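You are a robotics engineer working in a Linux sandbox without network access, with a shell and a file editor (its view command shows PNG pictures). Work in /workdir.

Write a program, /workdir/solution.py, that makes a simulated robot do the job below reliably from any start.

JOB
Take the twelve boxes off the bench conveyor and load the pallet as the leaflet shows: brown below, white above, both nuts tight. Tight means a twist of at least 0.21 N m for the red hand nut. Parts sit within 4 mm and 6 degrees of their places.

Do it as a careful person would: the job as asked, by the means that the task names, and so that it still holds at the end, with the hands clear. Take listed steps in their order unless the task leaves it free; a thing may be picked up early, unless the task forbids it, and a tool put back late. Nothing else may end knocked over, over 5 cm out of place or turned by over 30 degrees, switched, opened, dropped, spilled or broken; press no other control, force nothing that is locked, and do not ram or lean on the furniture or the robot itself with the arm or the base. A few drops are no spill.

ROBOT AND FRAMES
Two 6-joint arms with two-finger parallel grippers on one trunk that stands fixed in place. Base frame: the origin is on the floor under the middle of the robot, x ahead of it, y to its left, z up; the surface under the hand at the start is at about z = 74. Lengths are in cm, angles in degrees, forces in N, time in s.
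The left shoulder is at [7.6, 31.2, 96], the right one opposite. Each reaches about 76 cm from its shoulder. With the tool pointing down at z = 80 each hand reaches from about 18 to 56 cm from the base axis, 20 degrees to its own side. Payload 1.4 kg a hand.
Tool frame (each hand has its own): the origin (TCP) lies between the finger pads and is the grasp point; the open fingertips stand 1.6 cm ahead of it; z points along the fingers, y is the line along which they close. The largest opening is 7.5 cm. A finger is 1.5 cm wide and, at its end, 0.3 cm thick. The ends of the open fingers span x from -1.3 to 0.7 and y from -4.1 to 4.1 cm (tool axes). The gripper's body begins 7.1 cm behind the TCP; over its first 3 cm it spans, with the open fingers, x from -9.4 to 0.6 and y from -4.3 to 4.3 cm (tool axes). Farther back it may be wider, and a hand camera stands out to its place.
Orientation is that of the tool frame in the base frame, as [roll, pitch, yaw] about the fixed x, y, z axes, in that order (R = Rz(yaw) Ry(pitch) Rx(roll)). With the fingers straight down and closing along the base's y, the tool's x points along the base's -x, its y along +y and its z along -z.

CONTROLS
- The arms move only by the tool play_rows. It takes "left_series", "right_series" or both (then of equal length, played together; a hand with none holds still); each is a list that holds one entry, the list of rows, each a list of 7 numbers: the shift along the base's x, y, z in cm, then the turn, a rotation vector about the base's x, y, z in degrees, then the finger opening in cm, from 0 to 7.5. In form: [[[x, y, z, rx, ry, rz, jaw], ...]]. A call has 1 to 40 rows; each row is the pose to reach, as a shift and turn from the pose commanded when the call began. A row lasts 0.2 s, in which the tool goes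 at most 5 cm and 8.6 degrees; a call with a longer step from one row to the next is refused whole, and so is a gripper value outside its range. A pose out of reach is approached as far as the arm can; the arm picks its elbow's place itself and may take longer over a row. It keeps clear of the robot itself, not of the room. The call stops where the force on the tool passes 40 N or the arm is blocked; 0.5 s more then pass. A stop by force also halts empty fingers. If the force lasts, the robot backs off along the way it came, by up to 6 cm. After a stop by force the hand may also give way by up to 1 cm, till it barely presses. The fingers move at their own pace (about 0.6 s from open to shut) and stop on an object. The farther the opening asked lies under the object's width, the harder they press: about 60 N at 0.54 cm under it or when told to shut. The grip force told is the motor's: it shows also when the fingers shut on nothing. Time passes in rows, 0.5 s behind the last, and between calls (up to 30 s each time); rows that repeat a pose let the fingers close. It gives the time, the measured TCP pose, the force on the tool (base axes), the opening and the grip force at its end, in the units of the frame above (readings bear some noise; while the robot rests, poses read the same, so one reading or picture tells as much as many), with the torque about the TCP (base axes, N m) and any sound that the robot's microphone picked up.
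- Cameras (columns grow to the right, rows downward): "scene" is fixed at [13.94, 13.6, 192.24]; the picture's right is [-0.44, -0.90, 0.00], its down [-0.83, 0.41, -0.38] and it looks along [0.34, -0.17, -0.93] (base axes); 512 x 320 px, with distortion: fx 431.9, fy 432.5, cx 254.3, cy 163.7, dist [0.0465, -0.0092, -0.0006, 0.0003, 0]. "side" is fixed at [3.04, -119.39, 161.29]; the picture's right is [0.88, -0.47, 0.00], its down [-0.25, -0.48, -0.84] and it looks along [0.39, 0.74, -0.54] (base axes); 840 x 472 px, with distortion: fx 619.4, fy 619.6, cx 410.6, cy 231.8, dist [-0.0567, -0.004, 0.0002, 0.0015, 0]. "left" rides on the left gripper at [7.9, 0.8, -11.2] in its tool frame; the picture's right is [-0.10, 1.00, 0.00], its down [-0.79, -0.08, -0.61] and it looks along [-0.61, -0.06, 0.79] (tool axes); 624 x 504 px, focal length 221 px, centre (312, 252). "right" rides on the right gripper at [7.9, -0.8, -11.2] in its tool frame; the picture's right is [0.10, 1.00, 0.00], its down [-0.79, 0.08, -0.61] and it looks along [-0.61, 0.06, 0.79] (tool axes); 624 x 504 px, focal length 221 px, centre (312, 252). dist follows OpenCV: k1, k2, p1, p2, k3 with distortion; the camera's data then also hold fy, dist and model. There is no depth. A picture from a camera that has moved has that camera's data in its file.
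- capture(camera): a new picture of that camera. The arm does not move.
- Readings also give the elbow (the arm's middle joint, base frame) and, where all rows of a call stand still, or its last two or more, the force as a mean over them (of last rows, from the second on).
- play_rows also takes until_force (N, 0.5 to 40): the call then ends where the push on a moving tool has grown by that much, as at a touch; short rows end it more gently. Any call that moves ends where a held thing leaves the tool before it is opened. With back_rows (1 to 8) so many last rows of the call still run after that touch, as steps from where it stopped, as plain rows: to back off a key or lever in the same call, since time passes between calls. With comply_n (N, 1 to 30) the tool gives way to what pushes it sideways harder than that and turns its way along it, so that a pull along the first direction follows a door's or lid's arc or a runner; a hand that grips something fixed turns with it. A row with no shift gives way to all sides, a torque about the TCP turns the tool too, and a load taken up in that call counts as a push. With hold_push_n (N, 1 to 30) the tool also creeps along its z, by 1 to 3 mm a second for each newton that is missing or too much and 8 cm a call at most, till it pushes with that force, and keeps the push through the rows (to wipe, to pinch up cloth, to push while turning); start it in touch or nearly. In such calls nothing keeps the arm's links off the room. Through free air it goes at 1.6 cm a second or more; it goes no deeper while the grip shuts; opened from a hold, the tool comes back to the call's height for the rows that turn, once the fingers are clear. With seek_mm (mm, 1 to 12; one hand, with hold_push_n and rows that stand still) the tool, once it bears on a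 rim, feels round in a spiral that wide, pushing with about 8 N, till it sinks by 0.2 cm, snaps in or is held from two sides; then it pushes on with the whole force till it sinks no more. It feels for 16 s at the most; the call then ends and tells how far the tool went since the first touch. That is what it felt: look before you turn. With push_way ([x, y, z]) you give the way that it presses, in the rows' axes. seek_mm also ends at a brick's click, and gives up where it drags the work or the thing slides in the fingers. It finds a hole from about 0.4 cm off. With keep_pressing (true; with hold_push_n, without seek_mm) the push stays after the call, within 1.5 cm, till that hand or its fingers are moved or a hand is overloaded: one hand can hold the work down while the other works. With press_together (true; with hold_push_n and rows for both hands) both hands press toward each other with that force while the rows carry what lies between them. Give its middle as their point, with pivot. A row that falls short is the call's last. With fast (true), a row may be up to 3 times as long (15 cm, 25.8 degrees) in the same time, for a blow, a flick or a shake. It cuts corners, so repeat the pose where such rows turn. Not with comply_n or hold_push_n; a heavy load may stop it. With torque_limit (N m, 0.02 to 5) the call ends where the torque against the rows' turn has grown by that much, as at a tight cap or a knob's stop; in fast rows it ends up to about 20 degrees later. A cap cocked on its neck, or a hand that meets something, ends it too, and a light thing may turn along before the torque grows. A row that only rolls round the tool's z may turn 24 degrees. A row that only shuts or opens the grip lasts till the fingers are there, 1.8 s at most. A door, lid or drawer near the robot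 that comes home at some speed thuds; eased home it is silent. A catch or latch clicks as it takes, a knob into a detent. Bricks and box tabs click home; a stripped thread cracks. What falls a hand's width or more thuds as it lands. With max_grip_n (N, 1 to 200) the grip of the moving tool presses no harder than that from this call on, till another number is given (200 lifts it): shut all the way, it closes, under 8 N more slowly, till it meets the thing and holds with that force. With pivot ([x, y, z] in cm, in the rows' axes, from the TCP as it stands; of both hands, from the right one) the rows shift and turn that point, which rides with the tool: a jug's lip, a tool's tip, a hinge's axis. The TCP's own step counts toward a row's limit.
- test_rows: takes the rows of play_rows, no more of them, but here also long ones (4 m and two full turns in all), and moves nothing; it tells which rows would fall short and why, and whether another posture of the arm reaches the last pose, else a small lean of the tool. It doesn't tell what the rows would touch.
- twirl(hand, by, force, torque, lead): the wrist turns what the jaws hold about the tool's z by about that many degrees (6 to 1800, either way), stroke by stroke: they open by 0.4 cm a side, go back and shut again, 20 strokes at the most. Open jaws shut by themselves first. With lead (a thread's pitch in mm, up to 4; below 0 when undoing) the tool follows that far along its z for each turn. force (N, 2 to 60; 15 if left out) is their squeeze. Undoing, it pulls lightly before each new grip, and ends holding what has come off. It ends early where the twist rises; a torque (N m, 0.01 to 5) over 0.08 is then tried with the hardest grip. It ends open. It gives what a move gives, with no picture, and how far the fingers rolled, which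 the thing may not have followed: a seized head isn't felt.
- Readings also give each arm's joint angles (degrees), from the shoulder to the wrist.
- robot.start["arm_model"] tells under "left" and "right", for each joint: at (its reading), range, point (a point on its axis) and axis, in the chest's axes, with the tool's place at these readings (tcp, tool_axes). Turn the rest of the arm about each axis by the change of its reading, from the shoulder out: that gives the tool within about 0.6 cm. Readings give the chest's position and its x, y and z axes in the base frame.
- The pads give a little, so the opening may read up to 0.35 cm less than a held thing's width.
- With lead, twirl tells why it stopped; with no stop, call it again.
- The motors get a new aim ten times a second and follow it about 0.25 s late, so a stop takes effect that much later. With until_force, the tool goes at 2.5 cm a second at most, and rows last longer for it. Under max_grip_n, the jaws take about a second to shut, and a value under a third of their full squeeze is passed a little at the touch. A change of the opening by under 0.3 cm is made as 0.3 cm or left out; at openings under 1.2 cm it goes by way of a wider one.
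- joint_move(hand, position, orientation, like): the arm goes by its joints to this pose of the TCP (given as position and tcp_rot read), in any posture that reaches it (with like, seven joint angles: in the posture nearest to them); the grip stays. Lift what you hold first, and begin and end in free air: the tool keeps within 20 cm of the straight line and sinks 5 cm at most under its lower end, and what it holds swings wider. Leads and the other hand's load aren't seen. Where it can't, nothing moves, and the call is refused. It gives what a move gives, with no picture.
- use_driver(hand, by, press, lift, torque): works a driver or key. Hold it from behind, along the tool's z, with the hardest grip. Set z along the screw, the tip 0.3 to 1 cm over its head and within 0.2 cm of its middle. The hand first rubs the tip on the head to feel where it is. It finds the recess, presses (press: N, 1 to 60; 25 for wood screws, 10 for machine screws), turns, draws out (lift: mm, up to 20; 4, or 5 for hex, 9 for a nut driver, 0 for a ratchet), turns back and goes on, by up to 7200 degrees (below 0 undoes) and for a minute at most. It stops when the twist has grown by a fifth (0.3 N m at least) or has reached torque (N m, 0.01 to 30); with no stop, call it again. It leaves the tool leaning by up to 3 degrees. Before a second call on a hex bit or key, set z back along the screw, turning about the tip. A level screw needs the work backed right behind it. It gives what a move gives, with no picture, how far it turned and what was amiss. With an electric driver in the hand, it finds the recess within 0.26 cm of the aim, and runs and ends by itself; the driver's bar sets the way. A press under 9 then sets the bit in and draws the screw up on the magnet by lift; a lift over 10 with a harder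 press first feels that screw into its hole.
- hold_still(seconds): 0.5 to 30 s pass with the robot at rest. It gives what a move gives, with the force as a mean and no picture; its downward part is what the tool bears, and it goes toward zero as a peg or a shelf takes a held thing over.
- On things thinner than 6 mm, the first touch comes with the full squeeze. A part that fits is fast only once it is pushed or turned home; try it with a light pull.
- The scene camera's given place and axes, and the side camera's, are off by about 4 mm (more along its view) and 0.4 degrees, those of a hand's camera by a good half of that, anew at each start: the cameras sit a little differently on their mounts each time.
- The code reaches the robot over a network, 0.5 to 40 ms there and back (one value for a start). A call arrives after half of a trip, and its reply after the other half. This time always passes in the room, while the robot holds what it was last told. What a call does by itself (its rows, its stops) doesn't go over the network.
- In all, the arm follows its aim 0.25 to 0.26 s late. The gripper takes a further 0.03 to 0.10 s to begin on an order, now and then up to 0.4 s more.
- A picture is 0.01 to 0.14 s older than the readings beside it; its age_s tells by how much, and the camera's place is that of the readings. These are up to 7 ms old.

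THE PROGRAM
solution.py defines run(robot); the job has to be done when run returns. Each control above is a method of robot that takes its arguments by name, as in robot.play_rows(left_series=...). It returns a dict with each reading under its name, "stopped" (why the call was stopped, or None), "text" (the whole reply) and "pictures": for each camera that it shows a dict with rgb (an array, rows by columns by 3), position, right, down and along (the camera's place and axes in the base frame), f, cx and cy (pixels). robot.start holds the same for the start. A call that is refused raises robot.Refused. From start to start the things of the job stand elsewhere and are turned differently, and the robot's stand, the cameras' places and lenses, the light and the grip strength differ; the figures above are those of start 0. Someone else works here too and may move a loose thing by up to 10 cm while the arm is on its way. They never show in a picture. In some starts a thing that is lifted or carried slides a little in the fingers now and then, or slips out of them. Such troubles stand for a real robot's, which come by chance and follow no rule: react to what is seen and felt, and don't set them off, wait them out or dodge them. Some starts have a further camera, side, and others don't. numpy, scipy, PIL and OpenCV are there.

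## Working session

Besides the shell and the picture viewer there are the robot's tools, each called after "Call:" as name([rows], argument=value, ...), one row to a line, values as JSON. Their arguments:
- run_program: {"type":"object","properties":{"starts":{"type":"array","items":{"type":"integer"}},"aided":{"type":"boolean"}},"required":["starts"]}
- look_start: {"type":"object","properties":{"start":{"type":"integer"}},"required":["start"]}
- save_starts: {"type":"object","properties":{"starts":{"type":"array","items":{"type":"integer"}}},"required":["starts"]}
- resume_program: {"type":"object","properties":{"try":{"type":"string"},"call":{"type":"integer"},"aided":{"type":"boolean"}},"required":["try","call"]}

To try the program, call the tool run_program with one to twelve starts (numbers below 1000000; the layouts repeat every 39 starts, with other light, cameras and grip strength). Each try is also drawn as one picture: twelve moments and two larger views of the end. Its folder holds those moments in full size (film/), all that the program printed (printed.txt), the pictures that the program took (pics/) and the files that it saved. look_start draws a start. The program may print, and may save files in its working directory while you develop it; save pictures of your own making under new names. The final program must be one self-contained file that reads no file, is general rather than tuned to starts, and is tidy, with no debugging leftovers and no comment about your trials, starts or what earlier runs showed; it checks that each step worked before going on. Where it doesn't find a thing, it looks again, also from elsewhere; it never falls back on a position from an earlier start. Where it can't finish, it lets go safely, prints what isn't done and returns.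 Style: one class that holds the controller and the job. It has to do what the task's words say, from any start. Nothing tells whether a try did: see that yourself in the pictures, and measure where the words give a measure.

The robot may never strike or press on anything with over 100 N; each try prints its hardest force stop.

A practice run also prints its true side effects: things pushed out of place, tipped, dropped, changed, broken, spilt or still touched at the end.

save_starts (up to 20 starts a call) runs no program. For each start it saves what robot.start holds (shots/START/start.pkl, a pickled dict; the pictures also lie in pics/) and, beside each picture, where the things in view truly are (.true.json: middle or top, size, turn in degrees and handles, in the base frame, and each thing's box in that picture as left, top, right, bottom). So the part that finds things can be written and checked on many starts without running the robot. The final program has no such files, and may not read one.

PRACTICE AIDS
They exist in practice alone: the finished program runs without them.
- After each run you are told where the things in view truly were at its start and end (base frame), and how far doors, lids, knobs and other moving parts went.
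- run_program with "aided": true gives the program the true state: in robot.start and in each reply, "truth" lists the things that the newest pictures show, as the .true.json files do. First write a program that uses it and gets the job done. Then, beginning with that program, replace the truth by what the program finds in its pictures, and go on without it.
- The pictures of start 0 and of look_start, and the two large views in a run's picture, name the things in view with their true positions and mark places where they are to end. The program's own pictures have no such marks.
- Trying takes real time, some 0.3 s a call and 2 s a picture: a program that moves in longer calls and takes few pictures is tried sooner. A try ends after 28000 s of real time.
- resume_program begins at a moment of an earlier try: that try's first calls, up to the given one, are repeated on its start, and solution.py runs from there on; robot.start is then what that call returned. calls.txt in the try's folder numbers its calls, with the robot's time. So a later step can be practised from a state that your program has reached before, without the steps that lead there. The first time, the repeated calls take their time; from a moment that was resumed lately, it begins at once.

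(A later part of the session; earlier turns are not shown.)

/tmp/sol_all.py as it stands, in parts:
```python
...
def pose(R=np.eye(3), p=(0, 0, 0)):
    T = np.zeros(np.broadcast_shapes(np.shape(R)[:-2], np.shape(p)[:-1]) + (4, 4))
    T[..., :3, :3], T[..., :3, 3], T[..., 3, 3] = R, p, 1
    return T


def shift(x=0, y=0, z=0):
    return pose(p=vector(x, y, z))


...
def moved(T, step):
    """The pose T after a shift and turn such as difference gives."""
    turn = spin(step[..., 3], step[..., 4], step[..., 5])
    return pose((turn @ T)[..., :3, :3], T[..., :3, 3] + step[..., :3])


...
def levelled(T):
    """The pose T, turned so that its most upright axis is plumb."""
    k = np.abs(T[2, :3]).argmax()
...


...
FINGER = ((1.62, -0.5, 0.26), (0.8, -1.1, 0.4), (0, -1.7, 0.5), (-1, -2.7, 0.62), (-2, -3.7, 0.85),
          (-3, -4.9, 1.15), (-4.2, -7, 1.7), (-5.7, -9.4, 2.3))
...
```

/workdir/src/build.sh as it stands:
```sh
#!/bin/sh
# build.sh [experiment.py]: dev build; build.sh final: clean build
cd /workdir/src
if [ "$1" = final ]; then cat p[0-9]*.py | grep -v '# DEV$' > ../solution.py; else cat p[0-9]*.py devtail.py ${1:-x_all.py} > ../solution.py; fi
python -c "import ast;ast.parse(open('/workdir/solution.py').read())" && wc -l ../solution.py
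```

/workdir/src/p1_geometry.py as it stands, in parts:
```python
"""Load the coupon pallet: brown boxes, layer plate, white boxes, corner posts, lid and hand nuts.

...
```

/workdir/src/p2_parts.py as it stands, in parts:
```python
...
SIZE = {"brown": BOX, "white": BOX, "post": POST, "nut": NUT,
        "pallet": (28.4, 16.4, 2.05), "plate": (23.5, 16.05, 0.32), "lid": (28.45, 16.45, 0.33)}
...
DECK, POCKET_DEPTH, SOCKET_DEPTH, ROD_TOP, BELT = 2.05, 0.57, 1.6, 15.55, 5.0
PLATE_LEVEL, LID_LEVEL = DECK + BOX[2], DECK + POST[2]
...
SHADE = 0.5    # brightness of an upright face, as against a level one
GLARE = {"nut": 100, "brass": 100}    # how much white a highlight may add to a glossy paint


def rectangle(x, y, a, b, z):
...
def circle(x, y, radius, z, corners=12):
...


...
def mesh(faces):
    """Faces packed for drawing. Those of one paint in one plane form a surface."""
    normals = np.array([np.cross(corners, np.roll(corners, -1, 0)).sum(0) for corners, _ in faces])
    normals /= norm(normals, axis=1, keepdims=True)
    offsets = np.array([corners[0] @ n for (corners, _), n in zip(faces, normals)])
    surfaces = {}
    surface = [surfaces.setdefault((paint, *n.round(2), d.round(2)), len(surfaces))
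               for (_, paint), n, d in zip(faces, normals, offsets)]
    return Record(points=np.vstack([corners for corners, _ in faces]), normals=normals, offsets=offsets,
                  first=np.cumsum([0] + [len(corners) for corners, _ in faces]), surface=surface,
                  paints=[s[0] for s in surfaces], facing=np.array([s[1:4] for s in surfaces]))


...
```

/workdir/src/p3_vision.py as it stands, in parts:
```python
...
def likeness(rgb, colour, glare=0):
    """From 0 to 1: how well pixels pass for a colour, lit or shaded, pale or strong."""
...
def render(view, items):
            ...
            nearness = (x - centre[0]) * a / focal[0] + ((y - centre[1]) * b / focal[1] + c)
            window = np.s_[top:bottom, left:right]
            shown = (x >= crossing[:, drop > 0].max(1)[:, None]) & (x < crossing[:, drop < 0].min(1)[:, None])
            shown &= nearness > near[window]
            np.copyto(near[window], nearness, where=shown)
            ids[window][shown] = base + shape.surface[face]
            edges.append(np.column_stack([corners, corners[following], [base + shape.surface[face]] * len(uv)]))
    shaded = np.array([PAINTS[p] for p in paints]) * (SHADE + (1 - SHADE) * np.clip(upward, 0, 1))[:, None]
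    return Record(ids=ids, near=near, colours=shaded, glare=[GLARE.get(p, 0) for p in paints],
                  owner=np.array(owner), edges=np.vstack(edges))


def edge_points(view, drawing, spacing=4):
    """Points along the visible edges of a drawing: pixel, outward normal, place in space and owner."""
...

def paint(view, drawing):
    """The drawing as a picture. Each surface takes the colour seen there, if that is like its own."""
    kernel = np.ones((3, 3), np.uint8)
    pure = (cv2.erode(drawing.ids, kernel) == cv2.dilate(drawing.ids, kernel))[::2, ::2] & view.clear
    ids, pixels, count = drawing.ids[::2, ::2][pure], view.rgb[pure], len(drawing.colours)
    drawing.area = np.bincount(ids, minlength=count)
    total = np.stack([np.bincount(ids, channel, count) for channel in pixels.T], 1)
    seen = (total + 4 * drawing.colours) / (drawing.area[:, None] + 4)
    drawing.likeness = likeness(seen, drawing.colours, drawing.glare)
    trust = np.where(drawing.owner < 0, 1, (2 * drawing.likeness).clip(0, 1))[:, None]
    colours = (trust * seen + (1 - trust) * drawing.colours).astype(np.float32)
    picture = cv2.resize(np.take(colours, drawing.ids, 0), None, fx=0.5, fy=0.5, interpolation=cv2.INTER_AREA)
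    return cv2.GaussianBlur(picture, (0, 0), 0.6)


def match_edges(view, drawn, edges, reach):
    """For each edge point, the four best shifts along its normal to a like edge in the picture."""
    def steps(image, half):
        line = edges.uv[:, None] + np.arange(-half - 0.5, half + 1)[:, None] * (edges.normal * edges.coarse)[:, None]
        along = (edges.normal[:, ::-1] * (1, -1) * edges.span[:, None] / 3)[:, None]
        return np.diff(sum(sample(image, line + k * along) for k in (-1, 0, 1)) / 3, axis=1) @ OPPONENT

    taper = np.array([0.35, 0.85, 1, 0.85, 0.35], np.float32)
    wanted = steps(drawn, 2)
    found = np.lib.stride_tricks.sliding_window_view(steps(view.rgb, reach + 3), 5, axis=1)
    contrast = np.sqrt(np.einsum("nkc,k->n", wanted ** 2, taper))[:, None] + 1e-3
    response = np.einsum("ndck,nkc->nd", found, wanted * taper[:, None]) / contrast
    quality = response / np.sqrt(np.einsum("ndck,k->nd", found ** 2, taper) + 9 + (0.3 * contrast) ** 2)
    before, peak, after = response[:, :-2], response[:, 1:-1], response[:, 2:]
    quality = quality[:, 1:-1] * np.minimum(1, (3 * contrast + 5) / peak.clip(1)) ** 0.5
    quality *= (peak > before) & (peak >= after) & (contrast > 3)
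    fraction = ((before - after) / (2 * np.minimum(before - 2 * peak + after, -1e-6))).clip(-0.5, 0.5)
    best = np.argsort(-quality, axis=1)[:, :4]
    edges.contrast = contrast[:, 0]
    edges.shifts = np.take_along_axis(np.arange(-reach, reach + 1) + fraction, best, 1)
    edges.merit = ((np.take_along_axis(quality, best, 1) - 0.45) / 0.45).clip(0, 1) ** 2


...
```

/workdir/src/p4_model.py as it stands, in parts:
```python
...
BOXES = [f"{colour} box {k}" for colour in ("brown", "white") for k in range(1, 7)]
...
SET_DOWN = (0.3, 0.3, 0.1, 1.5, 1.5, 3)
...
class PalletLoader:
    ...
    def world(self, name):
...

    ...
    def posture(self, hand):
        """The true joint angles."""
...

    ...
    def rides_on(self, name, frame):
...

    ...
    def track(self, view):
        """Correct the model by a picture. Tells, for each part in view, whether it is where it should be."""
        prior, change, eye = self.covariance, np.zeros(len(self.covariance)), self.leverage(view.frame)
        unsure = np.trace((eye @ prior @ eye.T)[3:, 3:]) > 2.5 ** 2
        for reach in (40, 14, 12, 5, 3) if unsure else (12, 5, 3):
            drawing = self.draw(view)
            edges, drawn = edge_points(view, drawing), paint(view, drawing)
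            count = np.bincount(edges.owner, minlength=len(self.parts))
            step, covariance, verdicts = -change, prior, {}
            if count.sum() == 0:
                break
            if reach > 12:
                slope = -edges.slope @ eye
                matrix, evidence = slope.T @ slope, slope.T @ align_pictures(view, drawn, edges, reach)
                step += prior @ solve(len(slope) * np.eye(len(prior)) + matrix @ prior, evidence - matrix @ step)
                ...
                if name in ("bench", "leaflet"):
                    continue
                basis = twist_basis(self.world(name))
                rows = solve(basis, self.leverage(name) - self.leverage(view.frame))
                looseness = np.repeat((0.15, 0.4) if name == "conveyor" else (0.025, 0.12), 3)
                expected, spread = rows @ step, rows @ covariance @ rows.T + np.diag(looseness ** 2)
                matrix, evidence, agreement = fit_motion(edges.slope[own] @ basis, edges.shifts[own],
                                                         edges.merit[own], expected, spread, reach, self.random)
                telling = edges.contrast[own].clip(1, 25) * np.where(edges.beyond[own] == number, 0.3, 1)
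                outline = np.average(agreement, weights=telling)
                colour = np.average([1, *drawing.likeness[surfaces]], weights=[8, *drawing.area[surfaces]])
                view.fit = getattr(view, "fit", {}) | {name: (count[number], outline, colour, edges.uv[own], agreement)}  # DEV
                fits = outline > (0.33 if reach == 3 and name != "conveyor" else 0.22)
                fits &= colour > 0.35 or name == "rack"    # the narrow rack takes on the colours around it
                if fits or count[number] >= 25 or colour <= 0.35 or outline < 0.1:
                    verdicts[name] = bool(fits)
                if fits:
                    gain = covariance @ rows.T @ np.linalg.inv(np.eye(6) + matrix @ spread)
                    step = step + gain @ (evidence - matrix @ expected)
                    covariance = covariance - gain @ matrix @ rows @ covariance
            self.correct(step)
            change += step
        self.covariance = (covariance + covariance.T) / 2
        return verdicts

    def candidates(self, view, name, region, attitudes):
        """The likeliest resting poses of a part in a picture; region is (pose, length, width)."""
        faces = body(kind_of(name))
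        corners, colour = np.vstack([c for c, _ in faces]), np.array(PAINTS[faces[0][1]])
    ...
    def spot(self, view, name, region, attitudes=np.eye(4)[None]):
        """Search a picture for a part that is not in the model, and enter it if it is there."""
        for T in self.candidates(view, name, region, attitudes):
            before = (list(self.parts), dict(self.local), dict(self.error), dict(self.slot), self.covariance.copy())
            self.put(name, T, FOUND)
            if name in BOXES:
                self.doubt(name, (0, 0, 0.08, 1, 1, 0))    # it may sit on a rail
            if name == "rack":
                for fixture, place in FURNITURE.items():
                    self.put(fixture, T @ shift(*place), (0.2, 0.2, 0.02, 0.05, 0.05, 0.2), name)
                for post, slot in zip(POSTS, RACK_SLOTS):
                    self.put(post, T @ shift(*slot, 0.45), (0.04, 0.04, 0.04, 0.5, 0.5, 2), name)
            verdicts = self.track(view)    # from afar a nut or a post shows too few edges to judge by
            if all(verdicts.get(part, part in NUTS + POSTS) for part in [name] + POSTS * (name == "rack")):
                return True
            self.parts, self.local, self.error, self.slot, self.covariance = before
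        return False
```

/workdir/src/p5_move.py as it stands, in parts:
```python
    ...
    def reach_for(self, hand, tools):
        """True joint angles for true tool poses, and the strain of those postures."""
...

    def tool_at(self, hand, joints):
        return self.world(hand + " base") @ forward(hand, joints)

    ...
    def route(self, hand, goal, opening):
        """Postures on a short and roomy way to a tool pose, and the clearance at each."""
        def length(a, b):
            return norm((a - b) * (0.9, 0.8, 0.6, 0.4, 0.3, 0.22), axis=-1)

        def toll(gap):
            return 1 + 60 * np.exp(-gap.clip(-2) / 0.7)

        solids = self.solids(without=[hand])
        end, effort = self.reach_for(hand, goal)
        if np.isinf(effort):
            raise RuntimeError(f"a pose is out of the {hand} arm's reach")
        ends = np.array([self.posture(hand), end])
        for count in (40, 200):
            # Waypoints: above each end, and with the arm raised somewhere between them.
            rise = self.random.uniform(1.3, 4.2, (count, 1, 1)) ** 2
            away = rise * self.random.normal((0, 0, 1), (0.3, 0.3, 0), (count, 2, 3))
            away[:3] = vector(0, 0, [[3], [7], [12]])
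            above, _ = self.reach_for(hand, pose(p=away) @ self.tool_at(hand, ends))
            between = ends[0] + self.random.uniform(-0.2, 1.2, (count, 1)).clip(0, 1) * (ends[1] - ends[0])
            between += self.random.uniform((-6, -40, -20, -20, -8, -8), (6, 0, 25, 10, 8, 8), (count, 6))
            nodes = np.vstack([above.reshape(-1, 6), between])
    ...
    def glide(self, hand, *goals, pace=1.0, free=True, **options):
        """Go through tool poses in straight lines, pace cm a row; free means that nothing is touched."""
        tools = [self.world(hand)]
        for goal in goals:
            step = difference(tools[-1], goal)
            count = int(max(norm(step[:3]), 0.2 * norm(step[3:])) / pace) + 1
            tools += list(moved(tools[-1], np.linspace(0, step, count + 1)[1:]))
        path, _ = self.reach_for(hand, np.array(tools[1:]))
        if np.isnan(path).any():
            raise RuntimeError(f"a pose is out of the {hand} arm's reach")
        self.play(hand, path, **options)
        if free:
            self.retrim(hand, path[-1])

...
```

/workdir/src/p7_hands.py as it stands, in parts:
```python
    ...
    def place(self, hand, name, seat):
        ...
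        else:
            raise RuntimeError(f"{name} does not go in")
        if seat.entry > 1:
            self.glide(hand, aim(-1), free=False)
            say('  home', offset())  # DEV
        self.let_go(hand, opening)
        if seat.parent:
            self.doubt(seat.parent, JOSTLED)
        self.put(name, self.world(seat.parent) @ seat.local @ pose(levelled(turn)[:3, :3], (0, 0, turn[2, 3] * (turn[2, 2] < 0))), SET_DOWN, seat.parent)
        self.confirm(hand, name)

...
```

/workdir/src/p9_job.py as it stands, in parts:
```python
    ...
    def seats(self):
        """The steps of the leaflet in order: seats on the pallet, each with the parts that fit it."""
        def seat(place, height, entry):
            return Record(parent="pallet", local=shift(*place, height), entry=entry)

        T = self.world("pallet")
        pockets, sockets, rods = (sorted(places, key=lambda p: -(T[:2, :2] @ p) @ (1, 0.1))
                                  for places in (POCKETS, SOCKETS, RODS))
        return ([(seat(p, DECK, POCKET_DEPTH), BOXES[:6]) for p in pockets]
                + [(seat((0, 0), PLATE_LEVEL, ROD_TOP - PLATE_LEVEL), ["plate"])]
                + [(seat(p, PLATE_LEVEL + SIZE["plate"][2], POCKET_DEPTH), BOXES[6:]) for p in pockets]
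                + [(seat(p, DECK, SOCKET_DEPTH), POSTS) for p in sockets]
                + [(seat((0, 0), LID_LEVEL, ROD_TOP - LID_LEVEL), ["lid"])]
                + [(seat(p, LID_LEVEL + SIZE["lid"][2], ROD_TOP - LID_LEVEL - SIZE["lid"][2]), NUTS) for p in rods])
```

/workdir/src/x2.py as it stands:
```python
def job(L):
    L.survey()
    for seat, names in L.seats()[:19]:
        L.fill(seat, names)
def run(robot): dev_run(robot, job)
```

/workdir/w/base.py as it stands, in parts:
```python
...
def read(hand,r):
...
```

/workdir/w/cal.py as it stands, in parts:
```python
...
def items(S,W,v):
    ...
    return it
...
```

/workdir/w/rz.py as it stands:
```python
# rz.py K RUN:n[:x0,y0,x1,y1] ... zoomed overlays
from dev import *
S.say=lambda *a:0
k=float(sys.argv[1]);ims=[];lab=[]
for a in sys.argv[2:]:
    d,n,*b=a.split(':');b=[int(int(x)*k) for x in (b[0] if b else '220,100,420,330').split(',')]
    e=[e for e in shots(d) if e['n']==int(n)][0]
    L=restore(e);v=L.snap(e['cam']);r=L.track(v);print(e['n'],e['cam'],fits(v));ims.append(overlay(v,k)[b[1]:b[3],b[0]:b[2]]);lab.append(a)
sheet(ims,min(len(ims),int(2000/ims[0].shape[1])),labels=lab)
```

View /workdir/w/a.png

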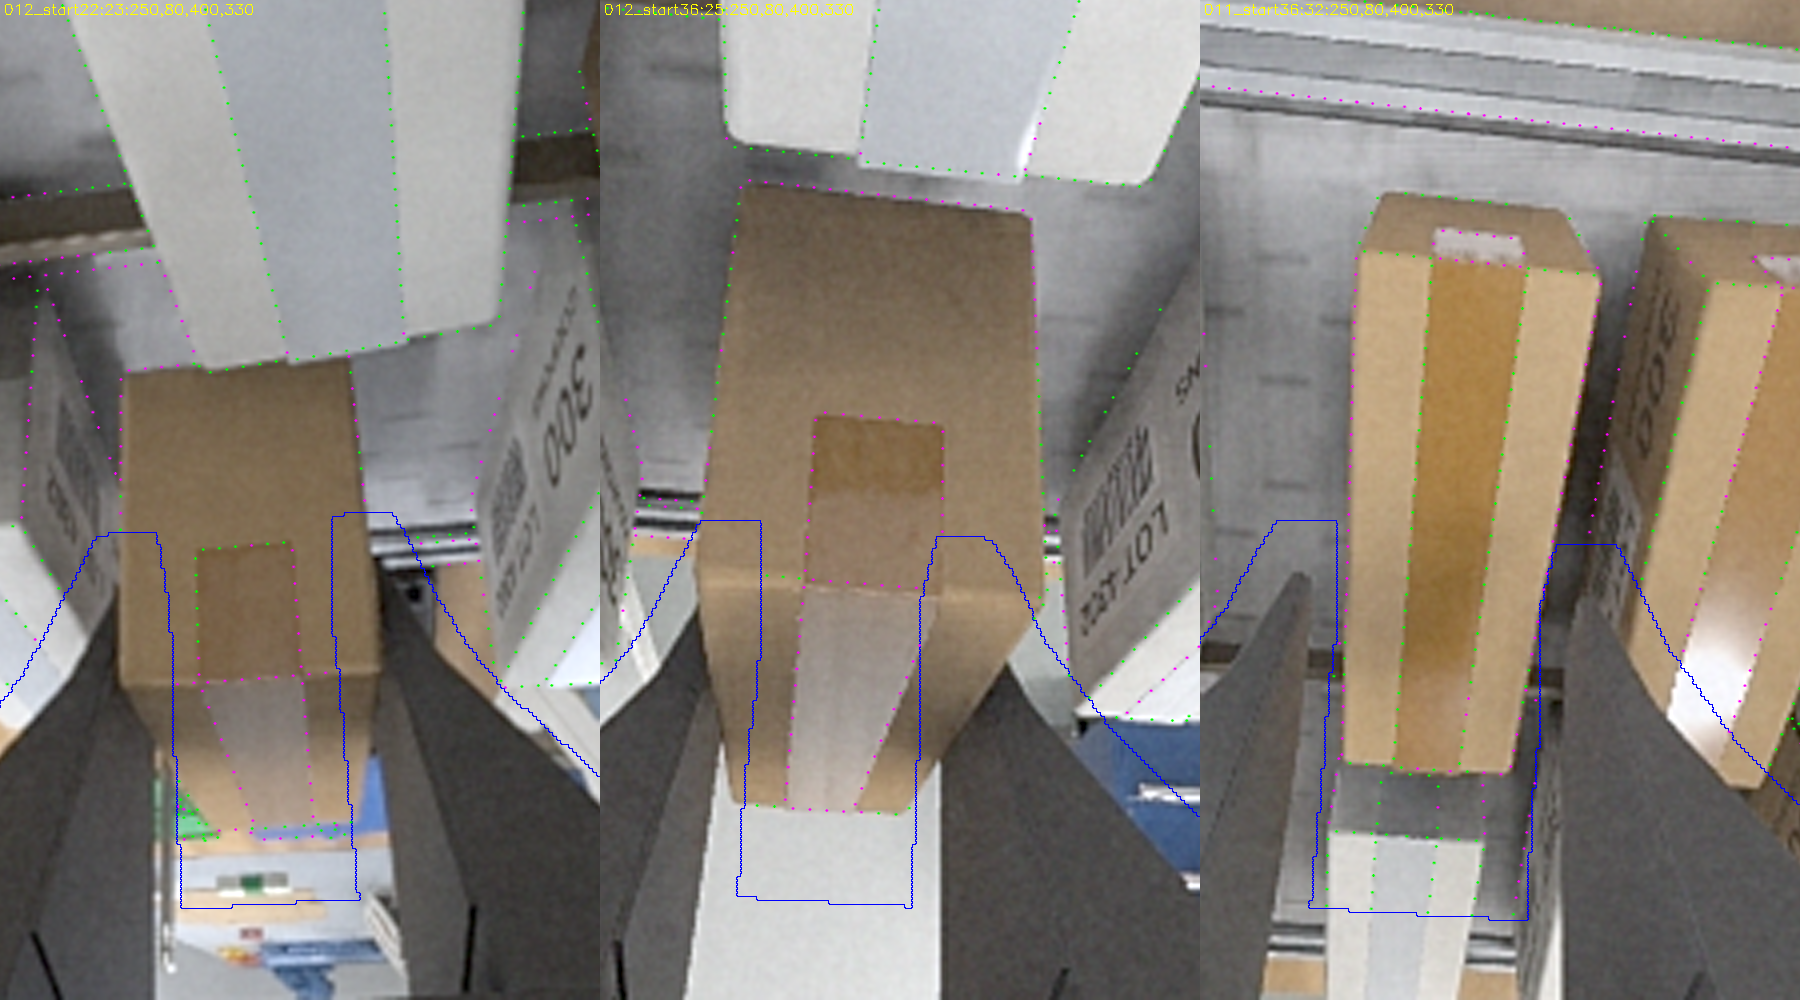

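```bash
cd /workdir/src && python - <<'E'
s=open('p3_vision.py').read()
a=s.index("def paint(view, drawing):");b=s.index("def match_edges")
s=s[:a]+'''def paint(view, drawing, patch=20):
    """The drawing as a picture. Each patch of a surface takes the colour seen there, if that is like its own."""
    def mean_colours(labels, presumed):
        labels = labels[::2, ::2][pure]
        area = np.bincount(labels, minlength=len(presumed))
        total = np.stack([np.bincount(labels, channel, len(presumed)) for channel in pixels.T], 1)
        return (total + 4 * presumed) / (area[:, None] + 4), area

    kernel = np.ones((3, 3), np.uint8)
    pure = (cv2.erode(drawing.ids, kernel) == cv2.dilate(drawing.ids, kernel))[::2, ::2] & view.clear
    pixels = view.rgb[pure]
    seen, drawing.area = mean_colours(drawing.ids, drawing.colours)
    drawing.likeness = likeness(seen, drawing.colours, [GLARE.get(p, 0) for p in drawing.paints])
    trust = np.where(np.isin(drawing.paints, ANY_COLOUR), 1, (2 * drawing.likeness).clip(0, 1))[:, None]
    rows, columns = (np.arange(n, dtype=np.int32) // (2 * patch) for n in drawing.ids.shape)
    labels = (rows[:, None] * (columns[-1] + 1) + columns) * len(seen) + drawing.ids
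    used = np.bincount(labels.ravel()) > 0
    labels, surface = np.take(np.cumsum(used) - 1, labels), np.flatnonzero(used) % len(seen)
    colours = trust[surface] * mean_colours(labels, seen[surface])[0] + ((1 - trust) * drawing.colours)[surface]
    picture = np.take(colours.astype(np.float32), labels, 0)
    return cv2.GaussianBlur(cv2.resize(picture, None, fx=0.5, fy=0.5, interpolation=cv2.INTER_AREA), (0, 0), 0.6)


'''+s[b:]
s=s.replace("""    return Record(ids=ids, near=near, colours=shaded, glare=[GLARE.get(p, 0) for p in paints],
                  owner=np.array(owner), edges=np.vstack(edges))""","""    return Record(ids=ids, near=near, paints=paints, colours=shaded, owner=np.array(owner), edges=np.vstack(edges))""")
open('p3_vision.py','w').write(s)
s=open('p2_parts.py').read()
s=s.replace("""to a glossy paint
""","""to a glossy paint
ANY_COLOUR = ["void", "brown tape", "white tape", "belt", "bench", "card"]    # mirroring, or often in shadow
""")
open('p2_parts.py','w').write(s)
s=open('p4_model.py').read()
s=s.replace("edge_points(view, drawing), paint(view, drawing)","edge_points(view, drawing), paint(view, drawing, 10 + 4 * reach)")
s=s.replace("np.where(edges.beyond[own] == number, 0.3, 1)","np.where(edges.beyond[own] == number, 0.5, 1)")
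open('p4_model.py','w').write(s)
E
sed -i 's/def paint(view, drawing, patch=20)/def paint(view, drawing, patch)/' p3_vision.py
cd ../w; time python rz.py 4 012_start22:23:250,80,400,330 012_start36:25:250,80,400,330 011_start36:32:250,80,400,330 011_start36:50 011_start22:36
```

```text
23 left brown5:267/.69/.95 brown6:232/.68/.72 white4:184/.76/.99 brown3:177/.69/.99 conveyor:166/.40/.91 brown2:152/.70/.85 white5:152/.66/.97 white3:123/.68/.99 white1:107/.70/.92 white2:97/.67/.88 brown1:88/.68/.87 post2:31/.75/.71 post1:29/.74/.81 post3:28/.70/.72 rack:22/.76/.67 plate:18/.65/1.00 post4:13/.76/.85 white6:11/.75/.94 lid:10/.75/.88
25 right brown6:232/.59/.93 white2:223/.71/.99 white5:216/.61/.99 white4:212/.64/.98 brown4:174/.66/.99 brown2:169/.64/.90 white3:148/.72/1.00 conveyor:146/.41/.91 brown5:132/.68/.84 brown3:114/.77/1.00 white6:13/.80/.97 brown1:9/.69/.99
32 right conveyor:521/.49/.96 white1:209/.61/.96 white3:200/.56/.98 pallet:189/.71/.73 brown2:171/.73/.97 brown1:163/.69/.94 white5:121/.61/.89 brown6:114/.67/.96 white4:96/.68/.98 nut2:94/.40/.57 rack:76/.66/.93 white6:47/.73/.98 brown3:46/.69/.98 brown5:10/.59/1.00 white2:8/.72/.97
50 right conveyor:371/.44/.89 white2:244/.69/.95 brown6:224/.56/.72 white4:232/.63/.79 white6:226/.65/.86 white3:154/.68/.93 brown5:123/.68/.64 brown3:108/.78/.83 brown1:22/.57/.82 white5:12/.80/.56
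36 left pallet:1577/.60/.93 plate:207/.67/.78 brown5:183/.69/.92 rack:112/.73/.66 post4:83/.49/.43 lid:18/.70/.96
real	0m1.938s
user	0m3.285s
sys	0m0.192s
```

```bash
cd /workdir/src && sed -i 's/(0.33 if reach == 3 and name/(0.38 if reach == 3 and name/' p4_model.py && ./build.sh x2.py
```

```text
1398 ../solution.py
```

Call:
run_program(starts=[22,36], aided=true)

```text
start 22: the program ran to its end; ended at 99 s after 53 calls; force stops 0; side effects: none; picture: runs/013_start22/film.png
truly, at the start (base frame, cm): transit pallet middle [50.3, -10.2, 81.8], turned -86.0 degrees; brown coupon box middle [27.3, 27.9, 81.7], turned -90.0 degrees; white coupon box middle [32.9, 27.9, 81.7], turned -92.0 degrees; white coupon box middle [40.1, 28.1, 81.7], turned -89.0 degrees; brown coupon box middle [46.0, 27.6, 81.7], turned -90.0 degrees; white coupon box middle [53.2, 28.6, 81.7], turned -84.0 degrees; brown coupon box middle [59.3, 27.8, 81.7], turned -91.0 degrees; white coupon box middle [27.3, 16.0, 81.7], turned -89.0 degrees; brown coupon box middle [33.7, 16.2, 81.7], turned -89.0 degrees; brown coupon box middle [39.2, 16.0, 81.7], turned -87.0 degrees; white coupon box middle [46.5, 15.5, 81.7], turned -92.0 degrees; brown coupon box middle [52.1, 16.1, 81.7], turned -91.0 degrees; white coupon box middle [59.3, 16.2, 81.7], turned -91.0 degrees; layer plate middle [32.9, -43.0, 75.8], turned -87.0 degrees; corner post middle [29.0, 2.3, 80.2], turned -90.0 degrees; corner post middle [29.0, -2.9, 80.2], turned -90.0 degrees
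truly, at the end (base frame, cm): transit pallet middle [50.3, -10.2, 81.8], turned -86.0 degrees; brown coupon box middle [27.3, 27.9, 81.7], turned -90.0 degrees; white coupon box middle [32.9, 27.9, 81.7], turned -92.0 degrees; white coupon box middle [40.1, 28.1, 81.7], turned -89.0 degrees; brown coupon box middle [46.0, 27.6, 81.7], turned -90.0 degrees; white coupon box middle [53.2, 28.6, 81.7], turned -84.0 degrees; brown coupon box middle [59.3, 27.8, 81.7], turned -91.0 degrees; white coupon box middle [27.3, 16.0, 81.7], turned -89.0 degrees; brown coupon box middle [33.7, 16.2, 81.7], turned -89.0 degrees; brown coupon box middle [56.4, -16.1, 78.9], turned -86.0 degrees; white coupon box middle [46.5, 15.5, 81.7], turned -92.0 degrees; brown coupon box middle [55.4, -3.6, 78.9], turned -86.0 degrees; white coupon box middle [59.3, 16.2, 81.7], turned -91.0 degrees; layer plate middle [32.9, -43.0, 75.8], turned -87.0 degrees; corner post middle [29.0, 2.3, 80.2], turned -90.0 degrees; corner post middle [29.0, -2.9, 80.2], turned -90.0 degrees
99s RuntimeError("a pose is out of the right arm's reach") [('fill', 1332), ('place', 1312), ('let_go', 1245), ('glide', 1001)]
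wall 127 cpu 16

start 36: the program ran to its end; ended at 265 s after 146 calls; force stops 0; side effects: pal white is still touched; picture: runs/013_start36/film.png
truly, at the start (base frame, cm): transit pallet middle [42.9, -23.5, 81.8], turned -81.0 degrees; brown coupon box middle [22.3, 12.9, 81.7], turned -90.0 degrees; white coupon box middle [28.7, 13.0, 81.7], turned -89.0 degrees; white coupon box middle [34.4, 13.4, 81.7], turned -91.0 degrees; brown coupon box middle [42.0, 13.7, 81.7], turned -91.0 degrees; white coupon box middle [47.9, 13.1, 81.7], turned -89.0 degrees; brown coupon box middle [54.4, 13.2, 81.7], turned -88.0 degrees; white coupon box middle [23.4, 1.2, 81.7], turned -90.0 degrees; brown coupon box middle [28.7, 1.2, 81.7], turned -89.0 degrees; brown coupon box middle [34.0, 1.3, 81.7], turned -90.0 degrees; white coupon box middle [41.1, 0.8, 81.7], turned -91.0 degrees; brown coupon box middle [46.8, 1.1, 81.7], turned -92.0 degrees; white coupon box middle [54.3, 0.9, 81.7], turned -90.0 degrees; layer plate middle [25.3, -52.8, 75.8], turned -91.0 degrees; corner post middle [24.0, -12.7, 80.2], turned -90.0 degrees; corner post middle [24.0, -17.9, 80.2], turned -90.0 degrees
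truly, at the end (base frame, cm): transit pallet middle [42.9, -23.5, 81.8], turned -81.0 degrees; brown coupon box middle [36.5, -18.4, 78.9], turned -82.0 degrees; white coupon box middle [28.7, 13.0, 81.7], turned -89.0 degrees; white coupon box middle [34.4, 13.4, 81.7], turned -91.0 degrees; brown coupon box middle [44.0, -29.4, 78.9], turned 98.0 degrees; white coupon box middle [47.9, 13.1, 81.7], turned -89.0 degrees; brown coupon box middle [38.4, -30.3, 78.9], turned 99.0 degrees; white coupon box middle [23.4, 1.2, 81.7], turned -90.0 degrees; brown coupon box middle [42.1, -17.5, 78.9], turned -81.0 degrees; brown coupon box middle [47.6, -16.6, 78.9], turned -81.0 degrees; white coupon box middle [49.4, -28.8, 87.1], turned 98.0 degrees; brown coupon box middle [49.4, -28.8, 78.9], turned -81.0 degrees; white coupon box middle [54.3, 0.9, 81.7], turned -90.0 degrees; layer plate middle [42.8, -23.4, 83.4], turned -81.0 degrees; corner post middle [24.0, -12.7, 80.2], turned -90.0 degrees; corner post middle [24.0, -17.9, 80.2], turned -90.0 degrees
265s RuntimeError('pallet is not where it was') [('fill', 1332), ('place', 1291), ('confirm', 1225)]
wall 343 cpu 38
```

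```bash
cd /workdir; grep -v -e 'at grip' -e closed runs/013_start22/log.txt | cut -c1-170 | tail -14; echo; grep -v -e 'at grip' -e closed -e '  place' runs/013_start36/log.txt | cut -c1-170 | sed 's/brown box /b/g; s/white box /w/g' | awk '$1>120'
```

```text
61 #30   settled [-0.16  0.17  1.    0.27  0.39  0.05]
62 #31   down [ 0.07 -0.05  0.01 -0.21 -0.43  0.13]
66 #35   look {'brown box 1': [121.0, 0.73, 1.0]} bad []
66 #35   sits brown box 1 [-0.04 -0.03 -0.04 -0.6   0.4   0.03]
66 #35 MOVE right brown box 3 [39.21 16.34] -> pallet [6.17 5.61] cost 6.66 grip [-0.42  0.    4.38] [ 0.53  0.   -0.85] pitch 0.0 open 4.9
81 #39   look {'brown box 3': [173.0, 0.69, 0.86]} bad []
87 #44   look {'brown box 3': [131.0, 0.75, 0.54]} bad ['white box 2']
87 #44   lifted 3.57 in hand [-0.01  0.01 -0.09  0.35  0.1  -0.48] trim [-0.02 -0.55 -0.71 -0.04  0.13 -0.07]
87 #44   place 1.76 [  0.   0.   0.   0.   0. 180.] 5.77
92 #46   look {'brown box 3': [132.0, 0.75, 0.77], 'pallet': [1615.0, 0.69, 0.95]} bad []
92 #46   hover [ 0.55 -0.07  3.13  0.82 -1.76 -0.18] slid [-0.03 -0.01  0.12  0.21 -0.17 -0.13]
96 #50   settled [-0.13  0.02  0.83 -0.17  0.23  0.02]
97 #51   down [ 0.22  0.12  0.12  0.19 -0.6   0.03]
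99 #53 PRINT RuntimeError("a pose is out of the right arm's reach") [('fill', 1332), ('place', 1312), ('let_go', 1245), ('glide', 1001)]

121 #66   look {'b1': [141.0, 0.7, 0.92], 'pallet': [1399.0, 0.61, 0.95]} bad []
121 #66   hover [ 0.21 -0.22  2.24 -0.31 -0.13 -0.24] slid [ 0.02  0.01 -0.01 -0.08  0.13 -0.05]
122 #67   settled [ 0.05 -0.15  1.12 -0.22 -0.12  0.19]
124 #68   down [ 0.09 -0.01 -0.07 -0.09 -0.3   0.06]
126 #72   look {'b1': [158.0, 0.7, 0.87]} bad []
126 #72   sits b1 [ 0.07  0.   -0.09  0.47  0.25 -0.12]
126 #72 MOVE left b6 [54.3  12.49] -> None [32.53  0.26] cost 18.23 grip [0.33 0.   4.43] [-0.41  0.   -0.91] pitch 0.0 open 5.8
146 #76   look {'b6': [167.0, 0.64, 0.96]} bad []
151 #81   look {'b6': [139.0, 0.7, 0.83]} bad []
151 #81   lifted 3.57 in hand [ 0.04 -0.04 -0.09 -0.05 -0.4   0.45] trim [ 0.   -0.71 -0.95  0.38  0.06 -0.08]
155 #83   look {'b6': [139.0, 0.73, 0.89]} bad ['w3', 'plate']
155 #83   hover [ 0.07 -0.05  2.2  -0.42 -0.28 -0.15] slid [-0.    0.01 -0.01  0.04 -0.22  0.06]
157 #84   down [ 0.16 -0.36 -0.19 -0.47 -0.54 -0.09]
160 #88   look {'b6': [174.0, 0.75, 0.99]} bad []
160 #88 MOVE right b6 [32.75  0.1 ] -> pallet [ 6.17 -5.61] cost 3.6 grip [-1.2  0.   4.5] [ 0.  0. -1.] pitch 0.0 open 5.8
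174 #92   look {'b6': [169.0, 0.73, 0.95]} bad []
178 #96   look {'b6': [138.0, 0.73, 0.91]} bad []
178 #96   lifted 3.57 in hand [ 0.08  0.01  0.08 -0.21 -0.22  0.09] trim [ 0.02 -0.23 -0.35  0.18  0.02  0.02]
186 #98   look {'b6': [104.0, 0.76, 0.83], 'pallet': [1054.0, 0.51, 0.93]} bad []
186 #98   hover [-0.01 -0.36  1.9  -0.79  0.2   0.05] slid [-0.   -0.    0.02  0.06  0.03 -0.03]
187 #99   settled [ 0.01  0.03  1.12 -0.29 -0.05  0.16]
188 #100   down [ 0.04 -0.03 -0.22 -0.24 -0.04  0.06]
191 #104   look {'b6': [139.0, 0.76, 0.97]} bad []
191 #104   sits b6 [ 0.06  0.06 -0.08 -0.15  0.29  0.16]
191 #104 MOVE left b4 [21.98 12.36] -> pallet [-6.17 -5.61] cost 12.14 grip [-2.99  0.    5.04] [ 0.74  0.   -0.67] pitch 0.0 open 5.8
202 #108   look {'b4': [126.0, 0.66, 0.93]} bad []
207 #112   look {'b4': [94.0, 0.61, 0.76]} bad ['w6']
207 #112   lifted 3.57 in hand [-0.04  0.   -0.2   0.28 -0.02  0.15] trim [ 0.08  0.27 -0.59  0.08 -0.48  0.5 ]
212 #114   look {'b4': [83.0, 0.66, 0.94], 'pallet': [786.0, 0.59, 0.87]} bad []
212 #114   hover [-0.67  0.14  1.05  1.35  0.78 -0.19] slid [ 0.03 -0.01  0.12 -0.1  -0.04  0.14]
213 #115   settled [ 0.05  0.21  1.09  0.55  0.21 -0.38]
214 #116   down [ 0.03 -0.29 -0.04 -0.21 -0.18 -0.41]
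218 #120   look {'b4': [126.0, 0.62, 0.99]} bad []
218 #120   sits b4 [ 0.09 -0.29 -0.08 -0.48 -0.73 -0.69]
218 #120 MOVE right plate [ 24.94 -53.52] -> pallet [0. 0.] cost 4.8 grip [ 0.   -0.11  3.29] [ 0.    0.14 -0.99] pitch 0.0 open 3.3
230 #124   look {'plate': [2357.0, 0.7, 0.96]} bad []
234 #128   look {'plate': [2704.0, 0.68, 0.96]} bad []
234 #128   lifted 1.15 in hand [ 0.09  0.   -0.05 -0.16  0.03  0.13] trim [ 0.03 -0.13 -0.75  0.22  0.01  0.07]
238 #130   look {'plate': [2708.0, 0.65, 0.95], 'pallet': [396.0, 0.6, 0.92]} bad []
238 #130   hover [ 0.11  0.17  9.67  0.41 -0.21  0.26] slid [ 0.01  0.   -0.02  0.04  0.03 -0.01]
240 #131   settled [ 0.1   0.01  8.86 -0.02  0.03 -0.18]
241 #132   down [ 0.02  0.02  7.14 -0.03 -0.07 -0.07]
243 #133   home [-0.09 -0.05  0.07  0.14  0.07 -0.24]
247 #137   look {'plate': [2309.0, 0.64, 0.97]} bad []
247 #137   sits plate [-0.14  0.03  0.13  0.12  0.19  0.14]
247 #137 MOVE right w3 [40.9   0.17] -> pallet [6.17 5.61] cost 1.28 grip [-0.11  0.    4.49] [ 0.14  0.   -0.99] pitch 0.0 open 5.8
253 #139   look {'w3': [181.0, 0.7, 0.93]} bad []
258 #144   look {'w3': [168.0, 0.69, 0.86]} bad []
258 #144   lifted 3.57 in hand [-0.07  0.01  0.13  0.04 -0.01 -0.15] trim [-0.02 -0.59 -0.17  0.03 -0.   -0.01]
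265 #146   look {'w3': [162.0, 0.72, 0.9], 'pallet': [219.0, 0.28, 0.38]} bad ['pallet']
265 #146   look {'w3': [163.0, 0.72, 0.9], 'pallet': [225.0, 0.31, 0.38]} bad ['pallet']
265 #146 PRINT RuntimeError('pallet is not where it was') [('fill', 1332), ('place', 1291), ('confirm', 1225)]
```

```bash
cd /workdir/w; python rz.py 1.6 013_start36:124:0,0,624,330 013_start36:130:0,0,624,330 013_start36:137:0,0,624,330 013_start36:146:0,0,624,330
```

```text
124 right plate:2357/.70/.96 pallet:321/.58/.90 nut1:93/.59/.90 rack:84/.69/.93 lid:60/.76/.99 brown6:10/.73/.96 brown4:7/.73/.64
130 right plate:2708/.65/.95 pallet:396/.60/.92 conveyor:311/.34/.74 lid:130/.71/.99 white4:115/.67/.88 white3:99/.68/.95 brown6:72/.62/.78 brown4:66/.64/.78 white6:54/.73/.86
137 right plate:2309/.64/.97 pallet:431/.45/.67 conveyor:286/.56/.76 lid:182/.72/.99 white3:155/.68/.94 white6:94/.70/.83 white4:92/.73/.85
146 right plate:1480/.67/.94 pallet:219/.28/.38 white3:162/.72/.90 rack:103/.70/.81 nut1:76/.67/.91 lid:12/.76/.99 post4:6/.68/.96
```

View /workdir/w/a.png

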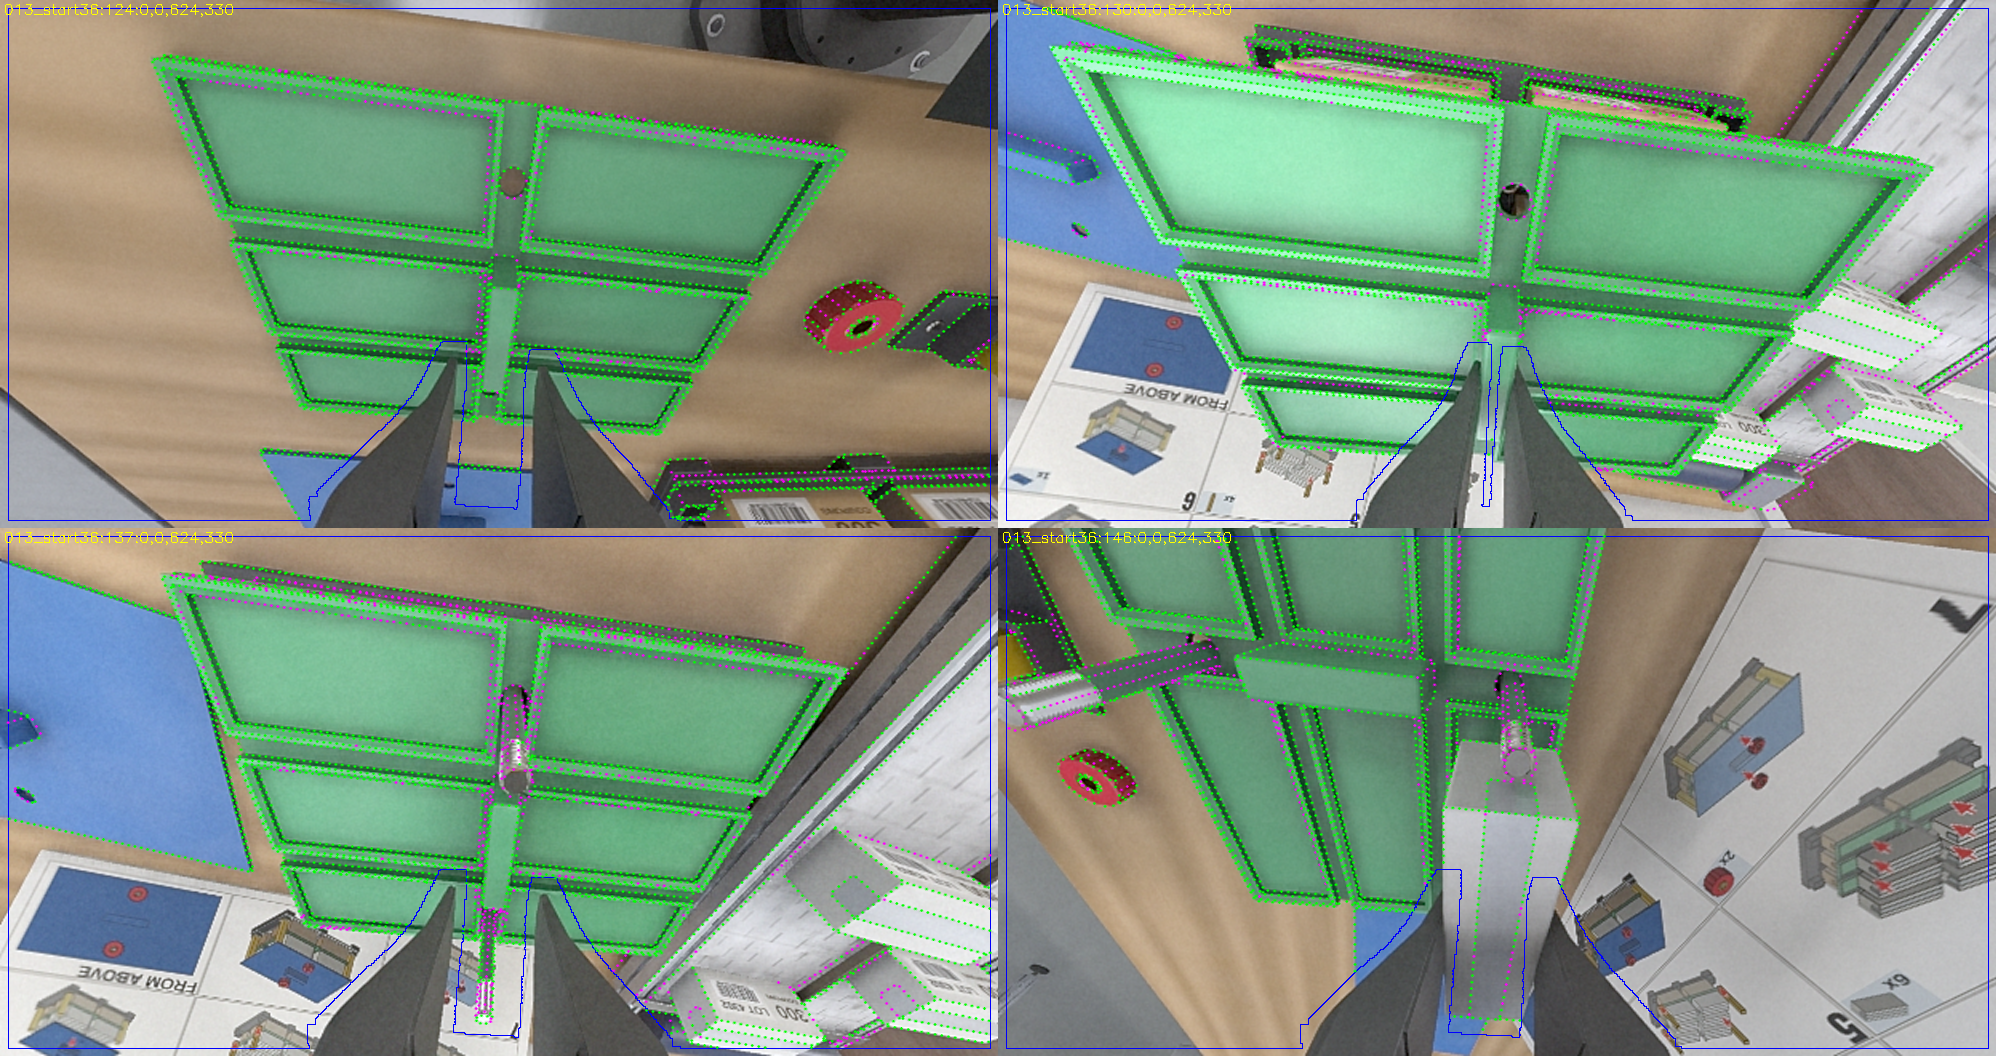

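```bash
cd /workdir/src && python - <<'E'
s=open('p2_parts.py').read()
s=s.replace('''ANY_COLOUR = ["void", "brown tape", "white tape", "belt", "bench", "card"]    # mirroring, or often in shadow
''','''# Paints that mirror, or often lie in shadow.
ANY_COLOUR = ["void", "brown tape", "white tape", "steel", "thread", "hole", "belt", "bench", "card"]
''')
s=s.replace('''    """Faces packed for drawing. Those of one paint in one plane form a surface."""''','''    """Faces packed for drawing. Those of one paint in one plane, or round one cylinder, form a surface."""''')
s=s.replace('''    surface = [surfaces.setdefault((paint, *n.round(2), d.round(2)), len(surfaces))
               for (_, paint), n, d in zip(faces, normals, offsets)]
''','''    planes = np.c_[normals, offsets].round(2)
    planes[[paint in ("steel", "thread", "nut") for _, paint in faces] & (planes[:, 2] == 0)] = 0
    surface = [surfaces.setdefault((paint, *plane), len(surfaces)) for (_, paint), plane in zip(faces, planes)]
''')
open('p2_parts.py','w').write(s)
s=open('p3_vision.py').read()
s=s.replace('''    seen, drawing.area = mean_colours(drawing.ids, drawing.colours)
''','''    seen, area = mean_colours(drawing.ids, drawing.colours)
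    plain = ~np.isin(drawing.paints, ANY_COLOUR)
    drawing.area = area * plain
''')
s=s.replace("np.where(np.isin(drawing.paints, ANY_COLOUR), 1, (2 * drawing.likeness).clip(0, 1))","np.where(plain, (2 * drawing.likeness).clip(0, 1), 1)")
open('p3_vision.py','w').write(s)
s=open('p5_move.py').read()
s=s.replace('''    def tool_at(self''','''    def nearly(self, hand, tool):
        """The posture for a tool pose; if need be, with the tool leant a little about the fingertips."""
        for lean in range(13):
            x, y = lean * circle(0, 0, 1, 0)[:12 if lean else 1, :2].T
            tips = moved(tool @ shift(z=FINGER[0][0]), np.c_[np.zeros((len(x), 3)), x, y, 0 * x])
            joints, effort = self.reach_for(hand, tips @ shift(z=-FINGER[0][0]))
            if np.isfinite(effort.min()):
                return joints[effort.argmin()]
        raise RuntimeError(f"a pose is out of the {hand} arm's reach")

    def tool_at(self''')
s=s.replace('''        end, effort = self.reach_for(hand, goal)
        if np.isinf(effort):
            raise RuntimeError(f"a pose is out of the {hand} arm's reach")
        ends = np.array([self.posture(hand), end])
''','''        ends = np.array([self.posture(hand), self.nearly(hand, goal)])
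''')
s=s.replace('''        path, _ = self.reach_for(hand, np.array(tools[1:]))
        if np.isnan(path).any():
            raise RuntimeError(f"a pose is out of the {hand} arm's reach")
''','''        path = [self.nearly(hand, tool) for tool in tools[1:]]
''')
open('p5_move.py','w').write(s)
s=open('p7_hands.py').read()
s=s.replace('''        verdicts = self.track(view)
        for _ in range(2):''','''        verdicts = self.track(view)
        for _ in range(2):''')
open('p7_hands.py','w').write(s)
s=open('p4_model.py').read()
s=s.replace('''        self.covariance = (covariance + covariance.T) / 2
        return verdicts
''','''        self.covariance = (covariance + covariance.T) / 2
        load = [fits for name, fits in verdicts.items() if self.rides_on(name, "pallet")]
        if load:    # little shows of a loaded pallet, so it is judged together with its load
            verdicts["pallet"] = 2 * sum(load) >= len(load)
        return verdicts
''')
open('p4_model.py','w').write(s)
s=open('p9_job.py').read()
s=s.replace('''        def seat(place, height, entry):
            return Record(parent="pallet", local''','''        def seat(place, height, entry, parent="pallet"):
            return Record(parent=parent, local''')
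s=s.replace('''(seat(p, PLATE_LEVEL + SIZE["plate"][2], POCKET_DEPTH), BOXES[6:])''','''(seat(p, SIZE["plate"][2], POCKET_DEPTH, "plate"), BOXES[6:])''')
open('p9_job.py','w').write(s)
s=open('p7_hands.py').read()
s=s.replace('''self.world(seat.parent) @ seat.local @ pose(levelled(turn)[:3, :3], (0, 0, turn[2, 3] * (turn[2, 2] < 0))), SET_DOWN''','''self.world(seat.parent) @ seat.local, SET_DOWN''')
open('p7_hands.py','w').write(s)
E
./build.sh x2.py
```

```text
1410 ../solution.py
```

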